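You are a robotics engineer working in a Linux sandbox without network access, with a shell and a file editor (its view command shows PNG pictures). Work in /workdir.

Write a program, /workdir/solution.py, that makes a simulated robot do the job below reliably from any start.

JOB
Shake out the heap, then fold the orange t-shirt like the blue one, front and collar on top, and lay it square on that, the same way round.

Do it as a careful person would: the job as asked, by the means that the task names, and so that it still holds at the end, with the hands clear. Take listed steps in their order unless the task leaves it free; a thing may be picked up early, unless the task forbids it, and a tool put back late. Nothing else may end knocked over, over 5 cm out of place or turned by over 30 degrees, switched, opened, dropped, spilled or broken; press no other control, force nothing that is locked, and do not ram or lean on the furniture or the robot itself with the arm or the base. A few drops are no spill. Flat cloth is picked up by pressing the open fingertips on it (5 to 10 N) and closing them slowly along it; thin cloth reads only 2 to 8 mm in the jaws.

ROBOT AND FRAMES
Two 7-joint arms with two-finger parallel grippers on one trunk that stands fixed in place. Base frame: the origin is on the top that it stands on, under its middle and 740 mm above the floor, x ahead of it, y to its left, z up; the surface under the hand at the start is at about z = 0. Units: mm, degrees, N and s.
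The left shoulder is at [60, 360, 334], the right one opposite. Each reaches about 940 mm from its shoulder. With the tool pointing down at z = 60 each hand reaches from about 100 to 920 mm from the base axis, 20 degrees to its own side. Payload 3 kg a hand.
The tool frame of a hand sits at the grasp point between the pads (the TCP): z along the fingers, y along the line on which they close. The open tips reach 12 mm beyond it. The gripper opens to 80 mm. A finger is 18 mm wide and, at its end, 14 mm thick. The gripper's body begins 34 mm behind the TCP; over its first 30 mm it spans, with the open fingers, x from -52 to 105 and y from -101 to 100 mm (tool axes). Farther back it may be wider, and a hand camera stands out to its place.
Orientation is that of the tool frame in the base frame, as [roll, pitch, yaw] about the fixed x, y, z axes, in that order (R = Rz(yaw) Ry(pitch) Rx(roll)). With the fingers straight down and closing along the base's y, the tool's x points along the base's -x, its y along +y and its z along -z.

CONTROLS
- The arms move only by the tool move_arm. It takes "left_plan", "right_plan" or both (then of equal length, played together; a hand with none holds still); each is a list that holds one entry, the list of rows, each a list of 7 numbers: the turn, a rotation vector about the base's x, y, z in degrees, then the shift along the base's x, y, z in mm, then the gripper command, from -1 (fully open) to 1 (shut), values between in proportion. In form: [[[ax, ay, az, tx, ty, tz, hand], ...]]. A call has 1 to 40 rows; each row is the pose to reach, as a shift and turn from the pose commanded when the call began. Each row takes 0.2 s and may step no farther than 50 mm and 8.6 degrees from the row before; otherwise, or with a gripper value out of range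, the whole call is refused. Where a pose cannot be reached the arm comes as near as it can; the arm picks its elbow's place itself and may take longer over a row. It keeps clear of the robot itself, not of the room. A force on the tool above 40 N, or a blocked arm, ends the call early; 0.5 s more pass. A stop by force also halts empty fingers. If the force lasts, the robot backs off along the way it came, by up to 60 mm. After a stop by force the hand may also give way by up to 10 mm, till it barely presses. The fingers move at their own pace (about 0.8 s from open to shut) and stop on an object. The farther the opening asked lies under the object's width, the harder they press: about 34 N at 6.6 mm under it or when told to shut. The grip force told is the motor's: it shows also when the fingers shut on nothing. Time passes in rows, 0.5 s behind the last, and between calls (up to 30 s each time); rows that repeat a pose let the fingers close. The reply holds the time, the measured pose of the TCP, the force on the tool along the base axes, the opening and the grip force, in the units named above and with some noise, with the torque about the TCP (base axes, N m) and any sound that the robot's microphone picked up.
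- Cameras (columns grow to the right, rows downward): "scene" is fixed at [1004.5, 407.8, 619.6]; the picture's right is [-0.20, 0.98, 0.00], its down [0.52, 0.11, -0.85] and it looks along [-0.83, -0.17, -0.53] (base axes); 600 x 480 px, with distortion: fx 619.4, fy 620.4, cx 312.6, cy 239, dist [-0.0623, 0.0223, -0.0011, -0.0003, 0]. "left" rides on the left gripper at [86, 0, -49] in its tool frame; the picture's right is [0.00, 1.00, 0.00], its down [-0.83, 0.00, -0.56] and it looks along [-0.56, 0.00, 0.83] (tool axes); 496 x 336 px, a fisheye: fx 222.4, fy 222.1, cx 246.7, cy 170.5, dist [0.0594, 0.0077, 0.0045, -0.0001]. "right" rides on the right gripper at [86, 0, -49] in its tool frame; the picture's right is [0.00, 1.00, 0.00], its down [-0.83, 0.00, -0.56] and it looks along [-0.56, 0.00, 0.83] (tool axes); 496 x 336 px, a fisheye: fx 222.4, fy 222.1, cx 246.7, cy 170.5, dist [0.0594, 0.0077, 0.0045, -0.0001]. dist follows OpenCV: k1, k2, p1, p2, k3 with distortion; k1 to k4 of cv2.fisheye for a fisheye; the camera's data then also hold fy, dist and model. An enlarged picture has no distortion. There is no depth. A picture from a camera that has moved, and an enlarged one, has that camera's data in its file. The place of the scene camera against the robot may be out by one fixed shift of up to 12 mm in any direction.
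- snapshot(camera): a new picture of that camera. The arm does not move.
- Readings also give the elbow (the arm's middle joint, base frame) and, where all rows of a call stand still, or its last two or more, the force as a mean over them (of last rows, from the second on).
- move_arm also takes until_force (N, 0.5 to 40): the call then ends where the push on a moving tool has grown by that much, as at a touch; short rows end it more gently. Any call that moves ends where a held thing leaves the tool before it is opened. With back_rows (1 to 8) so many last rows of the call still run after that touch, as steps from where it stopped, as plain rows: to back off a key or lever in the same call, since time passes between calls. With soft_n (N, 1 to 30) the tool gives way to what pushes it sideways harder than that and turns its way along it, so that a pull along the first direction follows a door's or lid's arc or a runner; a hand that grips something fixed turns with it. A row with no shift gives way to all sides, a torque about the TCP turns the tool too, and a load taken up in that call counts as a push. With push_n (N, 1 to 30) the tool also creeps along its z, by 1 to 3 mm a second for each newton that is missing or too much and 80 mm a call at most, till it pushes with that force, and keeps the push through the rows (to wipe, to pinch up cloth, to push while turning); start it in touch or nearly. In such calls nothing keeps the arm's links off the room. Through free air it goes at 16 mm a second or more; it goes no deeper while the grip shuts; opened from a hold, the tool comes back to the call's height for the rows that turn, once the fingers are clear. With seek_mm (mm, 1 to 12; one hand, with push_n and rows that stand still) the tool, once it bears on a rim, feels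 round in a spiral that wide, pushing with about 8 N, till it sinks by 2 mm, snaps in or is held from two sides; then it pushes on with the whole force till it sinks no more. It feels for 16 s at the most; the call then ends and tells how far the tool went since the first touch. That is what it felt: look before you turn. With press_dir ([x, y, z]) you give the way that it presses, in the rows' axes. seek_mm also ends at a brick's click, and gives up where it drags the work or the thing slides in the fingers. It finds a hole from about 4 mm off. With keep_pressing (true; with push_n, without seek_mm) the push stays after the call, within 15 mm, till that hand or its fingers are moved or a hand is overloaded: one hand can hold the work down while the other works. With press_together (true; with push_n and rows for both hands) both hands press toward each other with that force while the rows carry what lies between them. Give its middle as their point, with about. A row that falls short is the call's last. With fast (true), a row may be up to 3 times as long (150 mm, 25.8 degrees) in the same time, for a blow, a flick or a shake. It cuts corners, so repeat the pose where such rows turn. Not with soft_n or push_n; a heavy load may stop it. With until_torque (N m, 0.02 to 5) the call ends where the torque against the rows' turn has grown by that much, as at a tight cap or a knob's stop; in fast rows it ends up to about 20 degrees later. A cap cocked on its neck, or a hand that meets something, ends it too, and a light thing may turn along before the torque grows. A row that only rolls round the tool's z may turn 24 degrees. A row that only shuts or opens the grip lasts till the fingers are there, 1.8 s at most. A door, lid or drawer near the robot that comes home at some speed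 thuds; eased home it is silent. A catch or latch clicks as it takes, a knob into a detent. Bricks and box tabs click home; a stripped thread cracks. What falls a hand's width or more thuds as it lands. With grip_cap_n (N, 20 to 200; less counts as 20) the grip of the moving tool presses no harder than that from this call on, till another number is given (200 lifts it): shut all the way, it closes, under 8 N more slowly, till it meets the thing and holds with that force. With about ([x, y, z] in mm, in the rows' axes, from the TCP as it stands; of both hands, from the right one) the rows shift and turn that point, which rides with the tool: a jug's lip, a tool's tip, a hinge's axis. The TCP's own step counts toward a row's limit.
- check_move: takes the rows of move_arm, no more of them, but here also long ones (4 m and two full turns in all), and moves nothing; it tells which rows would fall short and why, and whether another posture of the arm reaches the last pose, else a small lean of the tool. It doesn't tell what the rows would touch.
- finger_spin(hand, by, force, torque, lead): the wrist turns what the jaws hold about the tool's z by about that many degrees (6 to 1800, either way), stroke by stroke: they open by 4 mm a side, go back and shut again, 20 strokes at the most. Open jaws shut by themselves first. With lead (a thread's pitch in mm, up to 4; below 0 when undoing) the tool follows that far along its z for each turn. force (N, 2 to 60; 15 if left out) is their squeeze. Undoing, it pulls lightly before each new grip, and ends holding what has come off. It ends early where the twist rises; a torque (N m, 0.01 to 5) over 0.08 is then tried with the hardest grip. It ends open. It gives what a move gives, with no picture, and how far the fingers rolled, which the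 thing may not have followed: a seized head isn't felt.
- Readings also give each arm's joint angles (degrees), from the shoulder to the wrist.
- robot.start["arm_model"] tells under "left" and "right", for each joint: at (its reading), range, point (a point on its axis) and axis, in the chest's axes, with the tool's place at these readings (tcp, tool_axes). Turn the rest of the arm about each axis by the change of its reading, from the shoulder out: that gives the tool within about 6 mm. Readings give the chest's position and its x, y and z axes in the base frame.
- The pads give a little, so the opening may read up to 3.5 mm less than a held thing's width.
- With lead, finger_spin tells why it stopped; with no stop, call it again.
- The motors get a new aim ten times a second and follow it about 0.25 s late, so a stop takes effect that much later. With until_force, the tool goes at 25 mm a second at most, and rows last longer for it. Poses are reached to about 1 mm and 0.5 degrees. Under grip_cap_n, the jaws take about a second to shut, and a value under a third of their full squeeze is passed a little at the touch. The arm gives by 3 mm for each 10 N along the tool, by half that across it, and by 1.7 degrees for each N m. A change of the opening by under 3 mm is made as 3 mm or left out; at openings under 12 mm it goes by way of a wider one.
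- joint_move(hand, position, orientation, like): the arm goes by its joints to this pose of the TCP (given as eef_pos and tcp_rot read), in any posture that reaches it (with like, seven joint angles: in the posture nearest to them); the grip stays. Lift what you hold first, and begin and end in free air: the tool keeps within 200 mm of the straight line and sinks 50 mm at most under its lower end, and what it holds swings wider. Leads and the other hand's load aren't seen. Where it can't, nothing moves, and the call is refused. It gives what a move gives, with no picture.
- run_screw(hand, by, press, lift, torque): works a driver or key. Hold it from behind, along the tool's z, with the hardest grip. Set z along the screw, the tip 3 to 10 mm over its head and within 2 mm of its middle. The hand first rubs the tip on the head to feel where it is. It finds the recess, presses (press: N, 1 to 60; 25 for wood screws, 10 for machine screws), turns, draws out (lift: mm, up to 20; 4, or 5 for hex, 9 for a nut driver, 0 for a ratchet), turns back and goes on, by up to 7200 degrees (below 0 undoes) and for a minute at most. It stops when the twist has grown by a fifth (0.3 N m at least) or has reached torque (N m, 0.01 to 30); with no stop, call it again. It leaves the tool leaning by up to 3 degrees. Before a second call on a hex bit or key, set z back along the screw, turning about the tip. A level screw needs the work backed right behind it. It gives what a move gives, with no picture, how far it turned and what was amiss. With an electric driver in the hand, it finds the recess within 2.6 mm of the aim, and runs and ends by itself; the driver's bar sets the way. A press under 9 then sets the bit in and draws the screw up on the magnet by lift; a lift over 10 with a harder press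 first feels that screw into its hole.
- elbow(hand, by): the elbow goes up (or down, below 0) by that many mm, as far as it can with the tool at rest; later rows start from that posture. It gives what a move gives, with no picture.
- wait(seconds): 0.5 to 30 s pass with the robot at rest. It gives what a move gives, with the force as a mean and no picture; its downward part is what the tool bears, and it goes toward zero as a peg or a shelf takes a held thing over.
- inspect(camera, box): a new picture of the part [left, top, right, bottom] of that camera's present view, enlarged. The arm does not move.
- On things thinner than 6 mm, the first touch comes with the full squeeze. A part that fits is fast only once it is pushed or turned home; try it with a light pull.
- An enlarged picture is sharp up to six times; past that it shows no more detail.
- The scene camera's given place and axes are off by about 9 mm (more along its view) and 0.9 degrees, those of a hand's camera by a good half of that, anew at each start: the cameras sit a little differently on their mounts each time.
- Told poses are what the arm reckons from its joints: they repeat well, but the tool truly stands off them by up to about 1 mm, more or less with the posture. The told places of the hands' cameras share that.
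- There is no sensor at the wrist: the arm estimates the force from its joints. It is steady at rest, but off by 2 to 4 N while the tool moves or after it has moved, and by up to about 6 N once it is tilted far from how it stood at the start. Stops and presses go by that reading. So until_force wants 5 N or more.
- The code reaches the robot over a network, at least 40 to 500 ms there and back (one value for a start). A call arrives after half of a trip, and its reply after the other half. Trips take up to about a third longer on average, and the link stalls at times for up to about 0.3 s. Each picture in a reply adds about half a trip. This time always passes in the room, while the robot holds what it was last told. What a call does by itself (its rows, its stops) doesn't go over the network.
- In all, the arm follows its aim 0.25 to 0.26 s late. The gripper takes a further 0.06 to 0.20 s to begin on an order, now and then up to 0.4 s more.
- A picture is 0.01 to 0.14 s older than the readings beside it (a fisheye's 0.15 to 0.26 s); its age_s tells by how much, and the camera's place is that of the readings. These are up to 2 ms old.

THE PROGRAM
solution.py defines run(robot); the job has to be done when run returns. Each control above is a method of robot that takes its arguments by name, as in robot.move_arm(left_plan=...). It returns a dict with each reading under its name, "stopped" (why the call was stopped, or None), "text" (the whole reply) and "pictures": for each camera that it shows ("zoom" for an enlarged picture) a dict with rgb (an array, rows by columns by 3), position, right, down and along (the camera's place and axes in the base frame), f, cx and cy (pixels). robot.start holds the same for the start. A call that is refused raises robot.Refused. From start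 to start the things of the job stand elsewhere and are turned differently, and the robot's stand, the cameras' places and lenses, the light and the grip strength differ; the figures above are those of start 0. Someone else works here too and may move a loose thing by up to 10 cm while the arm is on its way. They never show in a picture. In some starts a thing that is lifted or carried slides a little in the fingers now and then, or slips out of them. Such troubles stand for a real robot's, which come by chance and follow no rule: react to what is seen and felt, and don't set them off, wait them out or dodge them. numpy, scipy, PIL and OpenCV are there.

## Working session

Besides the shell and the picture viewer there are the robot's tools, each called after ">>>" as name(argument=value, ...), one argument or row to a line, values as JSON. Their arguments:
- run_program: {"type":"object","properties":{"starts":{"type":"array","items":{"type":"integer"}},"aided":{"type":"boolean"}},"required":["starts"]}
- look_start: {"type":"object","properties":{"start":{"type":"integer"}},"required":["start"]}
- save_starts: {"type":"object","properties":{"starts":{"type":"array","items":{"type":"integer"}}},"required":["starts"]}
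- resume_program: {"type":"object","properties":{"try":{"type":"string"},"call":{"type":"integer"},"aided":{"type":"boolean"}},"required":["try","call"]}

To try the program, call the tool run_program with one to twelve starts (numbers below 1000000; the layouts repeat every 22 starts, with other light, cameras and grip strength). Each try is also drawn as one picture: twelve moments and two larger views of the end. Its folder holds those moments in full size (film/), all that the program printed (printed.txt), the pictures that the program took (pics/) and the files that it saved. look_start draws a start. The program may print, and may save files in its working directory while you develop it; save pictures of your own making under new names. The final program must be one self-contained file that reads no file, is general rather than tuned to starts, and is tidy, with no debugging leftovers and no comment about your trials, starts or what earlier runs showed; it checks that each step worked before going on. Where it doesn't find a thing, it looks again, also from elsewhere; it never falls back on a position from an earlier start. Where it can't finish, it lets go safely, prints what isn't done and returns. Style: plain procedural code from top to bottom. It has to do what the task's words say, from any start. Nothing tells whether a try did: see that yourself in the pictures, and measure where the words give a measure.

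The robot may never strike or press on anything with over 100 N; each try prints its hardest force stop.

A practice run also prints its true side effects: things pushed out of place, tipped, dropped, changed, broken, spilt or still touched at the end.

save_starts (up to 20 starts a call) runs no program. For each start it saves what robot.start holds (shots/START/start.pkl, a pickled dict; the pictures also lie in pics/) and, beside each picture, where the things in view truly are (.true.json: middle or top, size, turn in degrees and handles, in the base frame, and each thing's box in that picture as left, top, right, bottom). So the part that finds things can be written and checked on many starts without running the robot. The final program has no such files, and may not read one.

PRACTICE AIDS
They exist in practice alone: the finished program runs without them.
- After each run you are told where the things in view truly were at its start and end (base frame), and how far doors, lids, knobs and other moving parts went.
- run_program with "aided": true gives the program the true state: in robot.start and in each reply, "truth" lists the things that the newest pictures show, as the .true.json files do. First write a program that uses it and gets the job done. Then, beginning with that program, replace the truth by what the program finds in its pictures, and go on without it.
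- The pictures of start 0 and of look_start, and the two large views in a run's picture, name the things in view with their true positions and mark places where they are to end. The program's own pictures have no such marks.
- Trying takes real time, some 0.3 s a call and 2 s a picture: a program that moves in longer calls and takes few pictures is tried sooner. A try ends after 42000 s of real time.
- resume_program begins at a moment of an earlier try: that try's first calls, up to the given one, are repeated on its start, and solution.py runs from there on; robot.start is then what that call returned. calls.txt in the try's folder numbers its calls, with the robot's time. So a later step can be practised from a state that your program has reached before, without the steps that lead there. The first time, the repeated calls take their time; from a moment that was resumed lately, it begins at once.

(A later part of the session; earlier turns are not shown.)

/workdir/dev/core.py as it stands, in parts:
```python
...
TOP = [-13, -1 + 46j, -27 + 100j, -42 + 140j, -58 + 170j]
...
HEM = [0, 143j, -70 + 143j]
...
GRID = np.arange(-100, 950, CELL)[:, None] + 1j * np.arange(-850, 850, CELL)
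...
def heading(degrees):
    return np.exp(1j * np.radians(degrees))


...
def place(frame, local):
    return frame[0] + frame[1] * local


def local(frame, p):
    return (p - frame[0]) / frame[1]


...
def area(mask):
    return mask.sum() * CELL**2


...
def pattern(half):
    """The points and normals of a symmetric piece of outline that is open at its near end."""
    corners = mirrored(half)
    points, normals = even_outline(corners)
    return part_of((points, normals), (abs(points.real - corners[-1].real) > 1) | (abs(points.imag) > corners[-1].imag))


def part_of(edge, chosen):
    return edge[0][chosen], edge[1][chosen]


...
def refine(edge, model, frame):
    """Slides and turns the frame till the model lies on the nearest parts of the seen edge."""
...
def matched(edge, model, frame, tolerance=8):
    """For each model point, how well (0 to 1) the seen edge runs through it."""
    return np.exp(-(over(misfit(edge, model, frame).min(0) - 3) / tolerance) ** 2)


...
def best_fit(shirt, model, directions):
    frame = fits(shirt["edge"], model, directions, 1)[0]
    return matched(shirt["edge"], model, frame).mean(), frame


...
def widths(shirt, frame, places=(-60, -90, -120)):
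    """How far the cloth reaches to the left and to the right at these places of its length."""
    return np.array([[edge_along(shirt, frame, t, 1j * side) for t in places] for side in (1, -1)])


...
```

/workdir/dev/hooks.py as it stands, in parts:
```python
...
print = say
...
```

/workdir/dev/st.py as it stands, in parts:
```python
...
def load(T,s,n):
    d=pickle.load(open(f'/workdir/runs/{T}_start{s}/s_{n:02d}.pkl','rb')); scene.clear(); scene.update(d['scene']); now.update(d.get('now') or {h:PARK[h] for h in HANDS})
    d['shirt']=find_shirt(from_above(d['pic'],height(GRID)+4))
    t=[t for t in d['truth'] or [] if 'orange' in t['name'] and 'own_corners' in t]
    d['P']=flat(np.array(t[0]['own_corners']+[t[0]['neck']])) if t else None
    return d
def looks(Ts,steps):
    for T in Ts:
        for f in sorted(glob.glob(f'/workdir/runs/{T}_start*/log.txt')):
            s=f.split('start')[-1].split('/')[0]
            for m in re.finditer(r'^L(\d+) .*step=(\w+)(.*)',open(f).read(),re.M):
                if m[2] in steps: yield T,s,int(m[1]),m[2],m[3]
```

View /tmp/m.png

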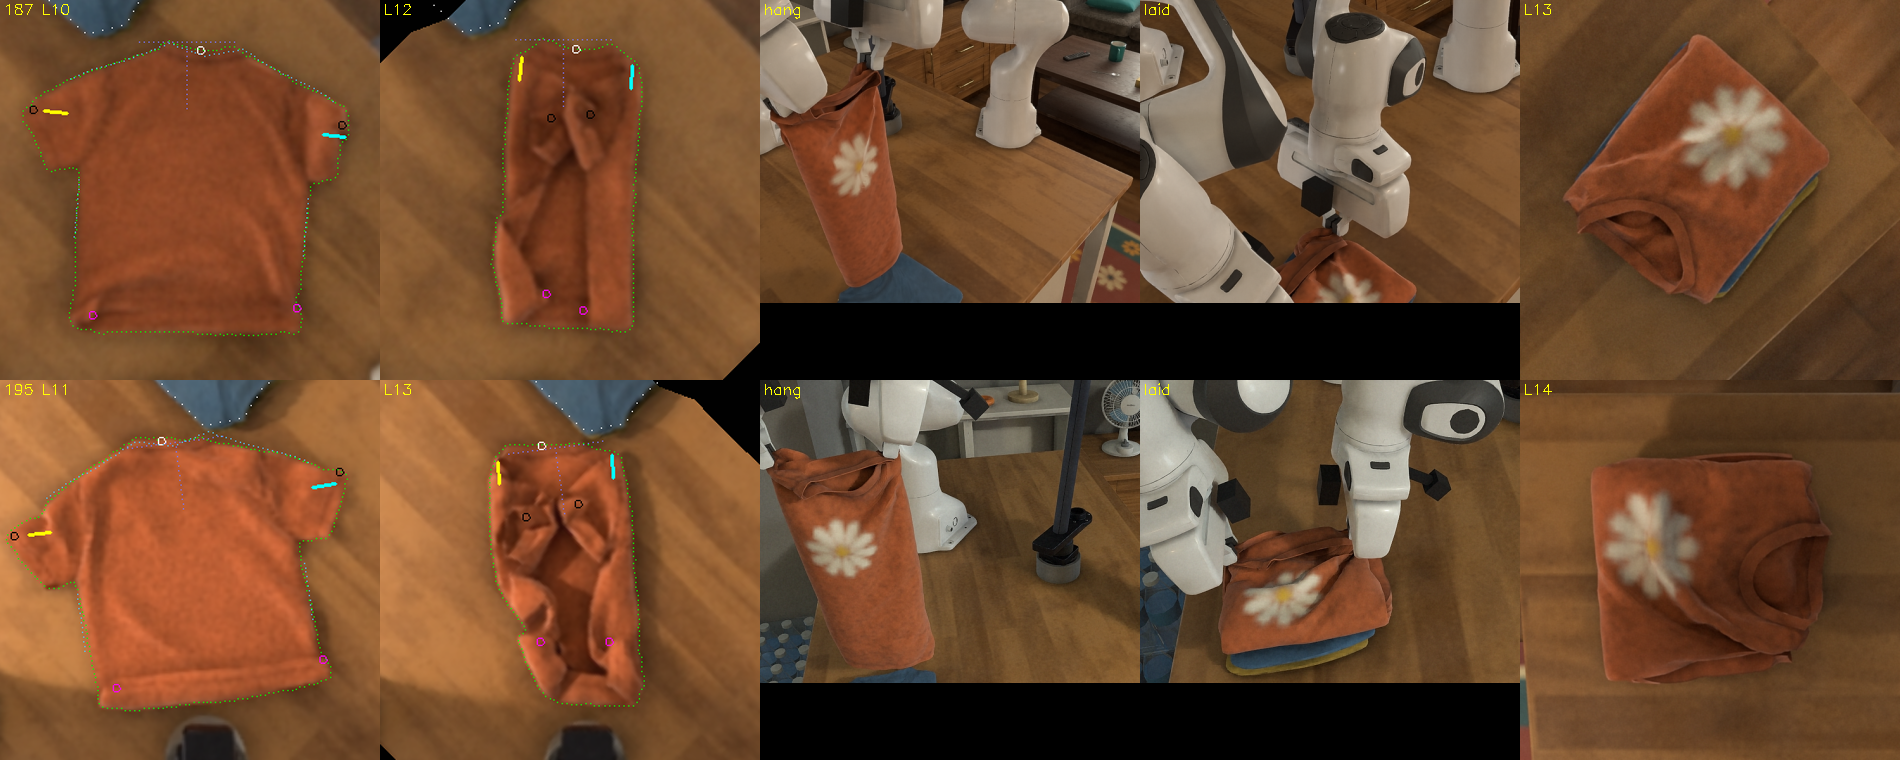

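```bash
cd /workdir && cp -r dev/parts dev/parts_s2 && cat > dev/t25.py <<'E'
import sys,os; sys.path.insert(0,'/workdir')
exec(open('/workdir/dev/st.py').read())
if not os.path.exists('/tmp/tips.pkl'):
    D=[]
    for T,s,n,st,rest in looks(['029','032','034','035','036','038'],['tips']):
        d=load(T,s,n)
        if d['P'] is None or not d['shirt']: continue
        sh=d['shirt']; sh['mask']=np.packbits(sh['mask'])
        D.append((T,s,n,sh,d['last'],d['P'],d['scene'],d.get('now')))
    pickle.dump(D,open('/tmp/tips.pkl','wb'))
D=pickle.load(open('/tmp/tips.pkl','rb')); print(len(D))
R=[]
for T,s,n,sh,lay,P,sc,nw in D:
    sh['mask']=np.unpackbits(sh['mask'])[:GRID.size].reshape(GRID.shape)>0
    m=pattern(HEM); share,fr=best_fit(sh,m,lay[1]*heading(np.arange(-24,25,3)))
    k=matched(sh['edge'],m,fr); sides=[k[(m[0].imag*sd>140)&(m[0].real>-50)].mean() for sd in (1,-1)]
    C=place(fr,np.array([143j,-143j])); e=min(abs(P[:2]-C).max(),abs(P[1::-1]-C).max())
    R.append((round(share,2),round(min(sides),2),round(area(sh['mask'])/1000),round(e),T,s,n))
for r in sorted(R,reverse=True):
    if (r[0]>0.6 and (r[3]>32 or r[0]<0.93)) or (r[3]<40 and r[0]<0.9): print(r)
print(sum(r[3]<32 for r in R), 'true hems; smallest areas',sorted(r[2] for r in R if r[3]<32)[:8])
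E
python3 dev/t25.py
```

```text
307
(np.float64(0.93), np.float64(0.83), 73, 33, '036', '159', 3)
(np.float64(0.92), np.float64(0.84), 73, 32, '036', '159', 4)
(np.float64(0.92), np.float64(0.81), 59, 24, '029', '50', 9)
(np.float64(0.92), np.float64(0.78), 59, 25, '029', '50', 8)
(np.float64(0.92), np.float64(0.78), 59, 23, '038', '180', 13)
(np.float64(0.92), np.float64(0.77), 69, 24, '029', '274', 8)
(np.float64(0.92), np.float64(0.77), 65, 20, '032', '72', 9)
(np.float64(0.92), np.float64(0.77), 53, 18, '038', '185', 15)
(np.float64(0.92), np.float64(0.76), 69, 27, '029', '274', 9)
(np.float64(0.92), np.float64(0.76), 62, 11, '035', '146', 6)
(np.float64(0.92), np.float64(0.76), 60, 15, '038', '187', 8)
(np.float64(0.92), np.float64(0.75), 63, 21, '029', '49', 11)
(np.float64(0.91), np.float64(0.72), 66, 23, '029', '45', 12)
(np.float64(0.91), np.float64(0.71), 60, 19, '032', '66', 9)
(np.float64(0.91), np.float64(0.66), 66, 42, '038', '195', 5)
(np.float64(0.91), np.float64(0.65), 62, 19, '032', '66', 8)
(np.float64(0.91), np.float64(0.58), 64, 48, '032', '73', 4)
(np.float64(0.9), np.float64(0.71), 68, 41, '038', '195', 6)
(np.float64(0.9), np.float64(0.68), 66, 21, '029', '44', 9)
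(np.float64(0.89), np.float64(0.64), 61, 32, '029', '46', 6)
(np.float64(0.89), np.float64(0.6), 65, 49, '032', '73', 3)
(np.float64(0.88), np.float64(0.63), 67, 21, '029', '44', 8)
(np.float64(0.88), np.float64(0.59), 68, 23, '032', '67', 17)
(np.float64(0.87), np.float64(0.63), 72, 43, '029', '50', 15)
(np.float64(0.87), np.float64(0.6), 60, 30, '034', '318', 11)
(np.float64(0.87), np.float64(0.31), 63, 25, '035', '144', 6)
(np.float64(0.86), np.float64(0.73), 44, 284, '032', '68', 8)
(np.float64(0.86), np.float64(0.57), 61, 28, '034', '318', 12)
(np.float64(0.85), np.float64(0.82), 70, 52, '035', '132', 12)
(np.float64(0.85), np.float64(0.8), 38, 294, '035', '340', 13)
(np.float64(0.85), np.float64(0.64), 68, 41, '029', '58', 11)
(np.float64(0.85), np.float64(0.63), 43, 280, '032', '68', 7)
(np.float64(0.85), np.float64(0.51), 67, 283, '038', '180', 18)
(np.float64(0.83), np.float64(0.77), 66, 40, '029', '58', 15)
(np.float64(0.83), np.float64(0.67), 61, 30, '029', '46', 12)
(np.float64(0.83), np.float64(0.62), 70, 15, '032', '80', 13)
(np.float64(0.83), np.float64(0.61), 61, 48, '029', '63', 6)
(np.float64(0.83), np.float64(0.54), 66, 260, '038', '206', 7)
(np.float64(0.83), np.float64(0.49), 44, 30, '035', '137', 13)
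(np.float64(0.81), np.float64(0.65), 48, 286, '029', '53', 5)
(np.float64(0.81), np.float64(0.1), 65, 25, '035', '144', 5)
(np.float64(0.8), np.float64(0.63), 50, 286, '029', '53', 6)
(np.float64(0.8), np.float64(0.35), 38, 227, '034', '97', 9)
(np.float64(0.8), np.float64(0.09), 43, 182, '036', '157', 3)
(np.float64(0.79), np.float64(0.51), 64, 32, '038', '206', 15)
(np.float64(0.79), np.float64(0.47), 66, 261, '038', '206', 6)
(np.float64(0.79), np.float64(0.27), 40, 288, '029', '274', 17)
(np.float64(0.78), np.float64(0.55), 61, 22, '032', '71', 9)
(np.float64(0.78), np.float64(0.14), 56, 288, '032', '85', 6)
(np.float64(0.78), np.float64(0.14), 55, 288, '032', '85', 5)
(np.float64(0.77), np.float64(0.68), 69, 38, '029', '63', 15)
(np.float64(0.77), np.float64(0.61), 68, 39, '029', '63', 14)
(np.float64(0.77), np.float64(0.09), 45, 197, '034', '91', 3)
(np.float64(0.77), np.float64(0.04), 46, 230, '035', '141', 3)
(np.float64(0.76), np.float64(0.37), 54, 233, '032', '85', 18)
(np.float64(0.76), np.float64(0.36), 36, 45, '029', '51', 5)
(np.float64(0.76), np.float64(0.1), 36, 208, '029', '53', 15)
(np.float64(0.75), np.float64(0.52), 60, 24, '032', '71', 8)
(np.float64(0.75), np.float64(0.0), 35, 41, '036', '154', 15)
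(np.float64(0.74), np.float64(0.0), 47, 45, '029', '51', 11)
(np.float64(0.73), np.float64(0.5), 37, 280, '029', '51', 16)
(np.float64(0.73), np.float64(0.07), 65, 252, '036', '154', 3)
(np.float64(0.72), np.float64(0.53), 40, 293, '038', '180', 5)
(np.float64(0.72), np.float64(0.44), 35, 281, '029', '51', 15)
(np.float64(0.72), np.float64(0.2), 50, 237, '029', '44', 19)
(np.float64(0.72), np.float64(0.18), 52, 231, '032', '69', 16)
(np.float64(0.72), np.float64(0.17), 49, 228, '029', '63', 18)
(np.float64(0.72), np.float64(0.1), 46, 318, '032', '69', 10)
(np.float64(0.72), np.float64(0.08), 46, 212, '036', '163', 3)
(np.float64(0.72), np.float64(0.07), 47, 319, '032', '69', 9)
(np.float64(0.72), np.float64(0.06), 52, 248, '038', '213', 6)
(np.float64(0.72), np.float64(0.05), 61, 240, '036', '165', 3)
(np.float64(0.71), np.float64(0.4), 40, 263, '036', '158', 9)
(np.float64(0.71), np.float64(0.28), 47, 221, '029', '63', 17)
(np.float64(0.71), np.float64(0.23), 58, 33, '029', '46', 5)
(np.float64(0.71), np.float64(0.04), 51, 246, '038', '213', 5)
(np.float64(0.71), np.float64(0.03), 57, 267, '035', '137', 3)
(np.float64(0.71), np.float64(0.01), 53, 220, '034', '107', 3)
(np.float64(0.71), np.float64(0.0), 57, 234, '035', '151', 5)
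(np.float64(0.71), np.float64(0.0), 47, 45, '029', '51', 10)
(np.float64(0.7), np.float64(0.54), 47, 286, '035', '340', 14)
(np.float64(0.7), np.float64(0.07), 62, 244, '034', '88', 3)
(np.float64(0.7), np.float64(0.06), 44, 214, '036', '169', 16)
(np.float64(0.7), np.float64(0.03), 60, 252, '032', '80', 8)
(np.float64(0.7), np.float64(0.02), 53, 222, '038', '183', 3)
(np.float64(0.7), np.float64(0.02), 52, 226, '032', '72', 5)
(np.float64(0.7), np.float64(0.01), 61, 253, '036', '168', 3)
(np.float64(0.7), np.float64(0.01), 32, 280, '032', '68', 13)
(np.float64(0.7), np.float64(0.0), 50, 20, '029', '45', 17)
(np.float64(0.7), np.float64(0.0), 48, 258, '038', '190', 6)
(np.float64(0.7), np.float64(0.0), 47, 217, '038', '190', 5)
(np.float64(0.7), np.float64(0.0), 34, 287, '029', '47', 8)
(np.float64(0.69), np.float64(0.22), 53, 263, '035', '340', 3)
(np.float64(0.69), np.float64(0.04), 46, 181, '029', '46', 11)
(np.float64(0.69), np.float64(0.03), 64, 260, '032', '69', 12)
(np.float64(0.69), np.float64(0.02), 54, 229, '032', '296', 18)
(np.float64(0.69), np.float64(0.02), 50, 246, '034', '93', 3)
(np.float64(0.69), np.float64(0.01), 65, 218, '029', '44', 5)
(np.float64(0.69), np.float64(0.01), 62, 234, '032', '71', 18)
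(np.float64(0.69), np.float64(0.01), 56, 301, '032', '71', 5)
(np.float64(0.69), np.float64(0.01), 53, 267, '032', '72', 6)
(np.float64(0.69), np.float64(0.0), 52, 283, '032', '75', 19)
(np.float64(0.69), np.float64(0.0), 47, 192, '034', '95', 3)
(np.float64(0.69), np.float64(0.0), 46, 212, '029', '63', 5)
(np.float64(0.69), np.float64(0.0), 44, 206, '038', '185', 11)
(np.float64(0.68), np.float64(0.72), 44, 286, '038', '176', 22)
(np.float64(0.68), np.float64(0.22), 72, 257, '038', '176', 6)
(np.float64(0.68), np.float64(0.06), 46, 207, '035', '139', 3)
(np.float64(0.68), np.float64(0.02), 52, 222, '035', '136', 3)
(np.float64(0.68), np.float64(0.01), 57, 273, '032', '296', 10)
(np.float64(0.68), np.float64(0.01), 56, 239, '032', '296', 9)
(np.float64(0.68), np.float64(0.01), 49, 220, '036', '161', 3)
(np.float64(0.68), np.float64(0.0), 59, 265, '038', '187', 6)
(np.float64(0.68), np.float64(0.0), 57, 302, '032', '71', 6)
(np.float64(0.68), np.float64(0.0), 55, 245, '036', '158', 3)
(np.float64(0.68), np.float64(0.0), 54, 35, '029', '44', 14)
(np.float64(0.68), np.float64(0.0), 50, 249, '029', '53', 19)
(np.float64(0.68), np.float64(0.0), 48, 199, '035', '135', 3)
(np.float64(0.68), np.float64(0.0), 45, 207, '038', '185', 12)
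(np.float64(0.68), np.float64(0.0), 44, 197, '029', '58', 10)
(np.float64(0.67), np.float64(0.03), 42, 280, '038', '193', 8)
(np.float64(0.67), np.float64(0.02), 55, 210, '029', '49', 9)
(np.float64(0.67), np.float64(0.02), 51, 232, '035', '132', 5)
(np.float64(0.67), np.float64(0.01), 66, 220, '029', '44', 6)
(np.float64(0.67), np.float64(0.01), 54, 218, '029', '49', 8)
(np.float64(0.67), np.float64(0.01), 50, 220, '034', '92', 3)
(np.float64(0.67), np.float64(0.01), 49, 208, '038', '185', 14)
(np.float64(0.67), np.float64(0.01), 41, 280, '038', '193', 7)
(np.float64(0.67), np.float64(0.0), 66, 239, '035', '133', 3)
(np.float64(0.67), np.float64(0.0), 59, 257, '038', '187', 5)
(np.float64(0.67), np.float64(0.0), 55, 246, '038', '193', 20)
(np.float64(0.67), np.float64(0.0), 53, 195, '029', '274', 6)
(np.float64(0.67), np.float64(0.0), 52, 192, '029', '274', 5)
(np.float64(0.67), np.float64(0.0), 51, 208, '034', '318', 3)
(np.float64(0.67), np.float64(0.0), 41, 212, '038', '179', 8)
(np.float64(0.67), np.float64(0.0), 40, 252, '032', '72', 17)
(np.float64(0.66), np.float64(0.21), 38, 242, '034', '89', 3)
(np.float64(0.66), np.float64(0.0), 59, 245, '032', '67', 15)
(np.float64(0.66), np.float64(0.0), 59, 238, '034', '102', 3)
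(np.float64(0.66), np.float64(0.0), 59, 221, '032', '67', 14)
(np.float64(0.66), np.float64(0.0), 59, 205, '029', '45', 11)
(np.float64(0.66), np.float64(0.0), 53, 267, '032', '73', 18)
(np.float64(0.66), np.float64(0.0), 52, 278, '035', '137', 11)
(np.float64(0.66), np.float64(0.0), 51, 248, '035', '137', 10)
(np.float64(0.66), np.float64(0.0), 48, 222, '038', '177', 5)
(np.float64(0.66), np.float64(0.0), 47, 292, '038', '183', 10)
(np.float64(0.65), np.float64(0.0), 65, 245, '029', '58', 14)
(np.float64(0.65), np.float64(0.0), 62, 232, '034', '90', 3)
(np.float64(0.65), np.float64(0.0), 57, 243, '035', '134', 12)
(np.float64(0.65), np.float64(0.0), 49, 223, '038', '177', 6)
(np.float64(0.65), np.float64(0.0), 49, 204, '036', '158', 7)
(np.float64(0.65), np.float64(0.0), 49, 192, '036', '158', 6)
(np.float64(0.65), np.float64(0.0), 46, 265, '034', '92', 13)
(np.float64(0.65), np.float64(0.0), 45, 223, '034', '97', 3)
(np.float64(0.65), np.float64(0.0), 40, 81, '034', '89', 4)
(np.float64(0.65), np.float64(0.0), 37, 280, '029', '47', 5)
(np.float64(0.65), np.float64(0.0), 37, 68, '029', '51', 6)
(np.float64(0.65), np.float64(0.0), 36, 256, '036', '169', 11)
(np.float64(0.64), np.float64(0.14), 39, 114, '034', '91', 11)
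(np.float64(0.64), np.float64(0.02), 54, 260, '032', '66', 6)
(np.float64(0.64), np.float64(0.01), 58, 251, '038', '180', 10)
(np.float64(0.64), np.float64(0.0), 57, 252, '038', '180', 11)
(np.float64(0.64), np.float64(0.0), 56, 188, '038', '206', 10)
(np.float64(0.64), np.float64(0.0), 55, 253, '035', '144', 15)
(np.float64(0.64), np.float64(0.0), 52, 175, '032', '71', 12)
(np.float64(0.64), np.float64(0.0), 51, 210, '029', '50', 6)
(np.float64(0.64), np.float64(0.0), 51, 81, '029', '49', 5)
(np.float64(0.64), np.float64(0.0), 47, 169, '032', '80', 12)
(np.float64(0.64), np.float64(0.0), 35, 285, '029', '47', 9)
(np.float64(0.64), np.float64(0.0), 32, 292, '032', '78', 6)
(np.float64(0.64), np.float64(0.0), 31, 291, '032', '78', 5)
(np.float64(0.63), np.float64(0.97), 43, 287, '038', '193', 14)
(np.float64(0.63), np.float64(0.62), 37, 266, '036', '169', 6)
(np.float64(0.63), np.float64(0.25), 55, 280, '038', '176', 17)
(np.float64(0.63), np.float64(0.19), 37, 174, '036', '166', 15)
(np.float64(0.63), np.float64(0.11), 47, 294, '032', '78', 11)
(np.float64(0.63), np.float64(0.11), 47, 293, '032', '78', 10)
(np.float64(0.63), np.float64(0.01), 53, 221, '032', '66', 5)
(np.float64(0.63), np.float64(0.0), 52, 183, '032', '71', 11)
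(np.float64(0.63), np.float64(0.0), 52, 83, '029', '49', 6)
(np.float64(0.63), np.float64(0.0), 50, 217, '029', '50', 5)
(np.float64(0.63), np.float64(0.0), 49, 277, '036', '154', 17)
(np.float64(0.63), np.float64(0.0), 45, 92, '029', '63', 20)
(np.float64(0.62), np.float64(0.64), 52, 300, '038', '176', 16)
(np.float64(0.62), np.float64(0.0), 58, 245, '029', '45', 7)
(np.float64(0.62), np.float64(0.0), 52, 281, '032', '67', 5)
(np.float64(0.62), np.float64(0.0), 51, 281, '032', '67', 6)
(np.float64(0.62), np.float64(0.0), 44, 86, '029', '274', 15)
(np.float64(0.62), np.float64(0.0), 41, 102, '029', '274', 14)
(np.float64(0.62), np.float64(0.0), 37, 242, '038', '185', 5)
(np.float64(0.62), np.float64(0.0), 34, 278, '035', '134', 5)
(np.float64(0.61), np.float64(0.01), 44, 287, '038', '206', 5)
(np.float64(0.61), np.float64(0.0), 47, 196, '036', '162', 10)
(np.float64(0.61), np.float64(0.0), 46, 317, '038', '176', 5)
(np.float64(0.61), np.float64(0.0), 42, 352, '032', '78', 14)
(np.float64(0.61), np.float64(0.0), 34, 283, '032', '68', 14)
99 true hems; smallest areas [44, 50, 50, 52, 53, 55, 55, 56]
```

```bash
cd /workdir && cat > dev/t26.py <<'E'
import sys,os; sys.path.insert(0,'/workdir')
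exec(open('/workdir/dev/st.py').read())
D=pickle.load(open('/tmp/hems.pkl','rb')); R=[]
for T,s,n,sh,lay,P in D:
    if local(lay,P[:2].mean()).real>-240: continue
    model = pattern(TOP + [-165 + 170j, -175 + 145j, -260 + 145j])
    model = part_of(model, (model[0].real > -58) | (model[0].real < -180))
    _, fr = best_fit(sh, model, lay[1] * heading(np.arange(-8, 9, 2)))
    m=matched(sh['edge'],model,fr); top=m[model[0].real>-58].mean(); side=m[model[0].real<-58].mean()
    c=pattern(TOP); c=part_of(c,abs(c[0].imag)<85); f2=refine(sh['edge'],c,fr)
    # collar alone, direction kept
    S=np.arange(-30,31,1.5); sc=np.array([[matched(sh['edge'],c,(place(fr,t+1j*y),fr[1]),4).mean() for t in (-9,-6,-3,0,3,6)] for y in S]).max(1); y=(S*np.exp(sc*25)).sum()/np.exp(sc*25).sum()
    e=local(fr,P[4]).imag-4
    R.append((top,side,e,e-y,sc.max(),local(fr,P[:2].mean()).imag+6,np.angle(fr[1]/lay[1],deg=True),widths(sh,fr)[:,1:].min()))
R=np.array(sorted(R)); np.set_printoptions(suppress=True,linewidth=200)
print(R[::1].T.round(2)[[0,1,4]]); print(R.T.round()[[2,3,5,6,7]].astype(int)); print(R[:,2].std(),R[:,3].std())
E
python3 dev/t26.py
```

```text
[[0.58 0.69 0.71 0.71 0.77 0.77 0.78 0.79 0.82 0.82 0.83 0.84 0.86 0.87 0.88 0.89 0.89 0.9  0.9  0.9  0.93 0.93 0.94 0.94 0.95 0.95 0.95 0.95 0.96 0.96 0.96 0.96 0.96 0.97 0.98 0.98 0.98 0.98 0.99
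  0.99 0.99]
 [0.71 0.87 0.98 0.95 0.99 0.98 0.61 0.59 1.   1.   1.   1.   1.   0.99 0.97 1.   1.   1.   0.99 0.97 1.   0.97 1.   1.   1.   1.   1.   1.   1.   1.   0.97 1.   1.   1.   1.   1.   1.   1.   0.99
  1.   0.99]
 [0.55 0.9  0.76 0.7  0.71 0.51 0.62 0.99 0.68 0.93 0.94 0.99 0.91 0.8  0.73 0.99 0.85 0.94 0.68 0.69 0.88 0.81 0.98 0.93 0.88 0.95 0.99 0.95 0.84 0.86 0.82 0.94 0.97 0.88 0.95 0.89 0.99 0.93 0.98
  0.98 0.98]]
[[-17  -9  18  -2  16   5   0  -5   6  -3  -4  -2   3  -7  11   0   4   2   8   8   3   3  -1  -8   5  -5  -2  -6   4  -7  -3  -2   3   0  -1   3  -5   2   2 -15  -3]
 [-16   2   1  -1  13  -3  -4  -7  16  -7  -5  -3  -2  -3  -7  -4  -3  -2   1   0  -4  -8  -4 -16  -5  -3  -6  -6  -2 -13  -8  -4   0  -5  -5  -1  -6  -1  -1 -17  -5]
 [-14  20 -18   6  -2  -9 -16  -4  -7   0   5   4  -1   3   8   1   3   3 -13 -14   4  -8   6   1  -1  12  -4   9  -8  -2  -1   4   1   1   5 -13   8  -8   0  19 -12]
 [ 10  -2  -2   4  -5   0  -1   8  -1  -1   0  -3  -5   4  -4  -2  -3  -2  -8   0  -5   2  -1   3  -2  -4   0   2   3   5   1   1   0   0   0   9   0  -5   3  -2  10]
 [153 174 157 141 159 157 163 122 161 173 170 169 190 189 156 173 202 185 160 197 205 162 198 174 166 195 204 205 169 145 164 156 196 177 168 208 201 181 167 159 168]]
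6.845305730052531 5.980725222234176
```

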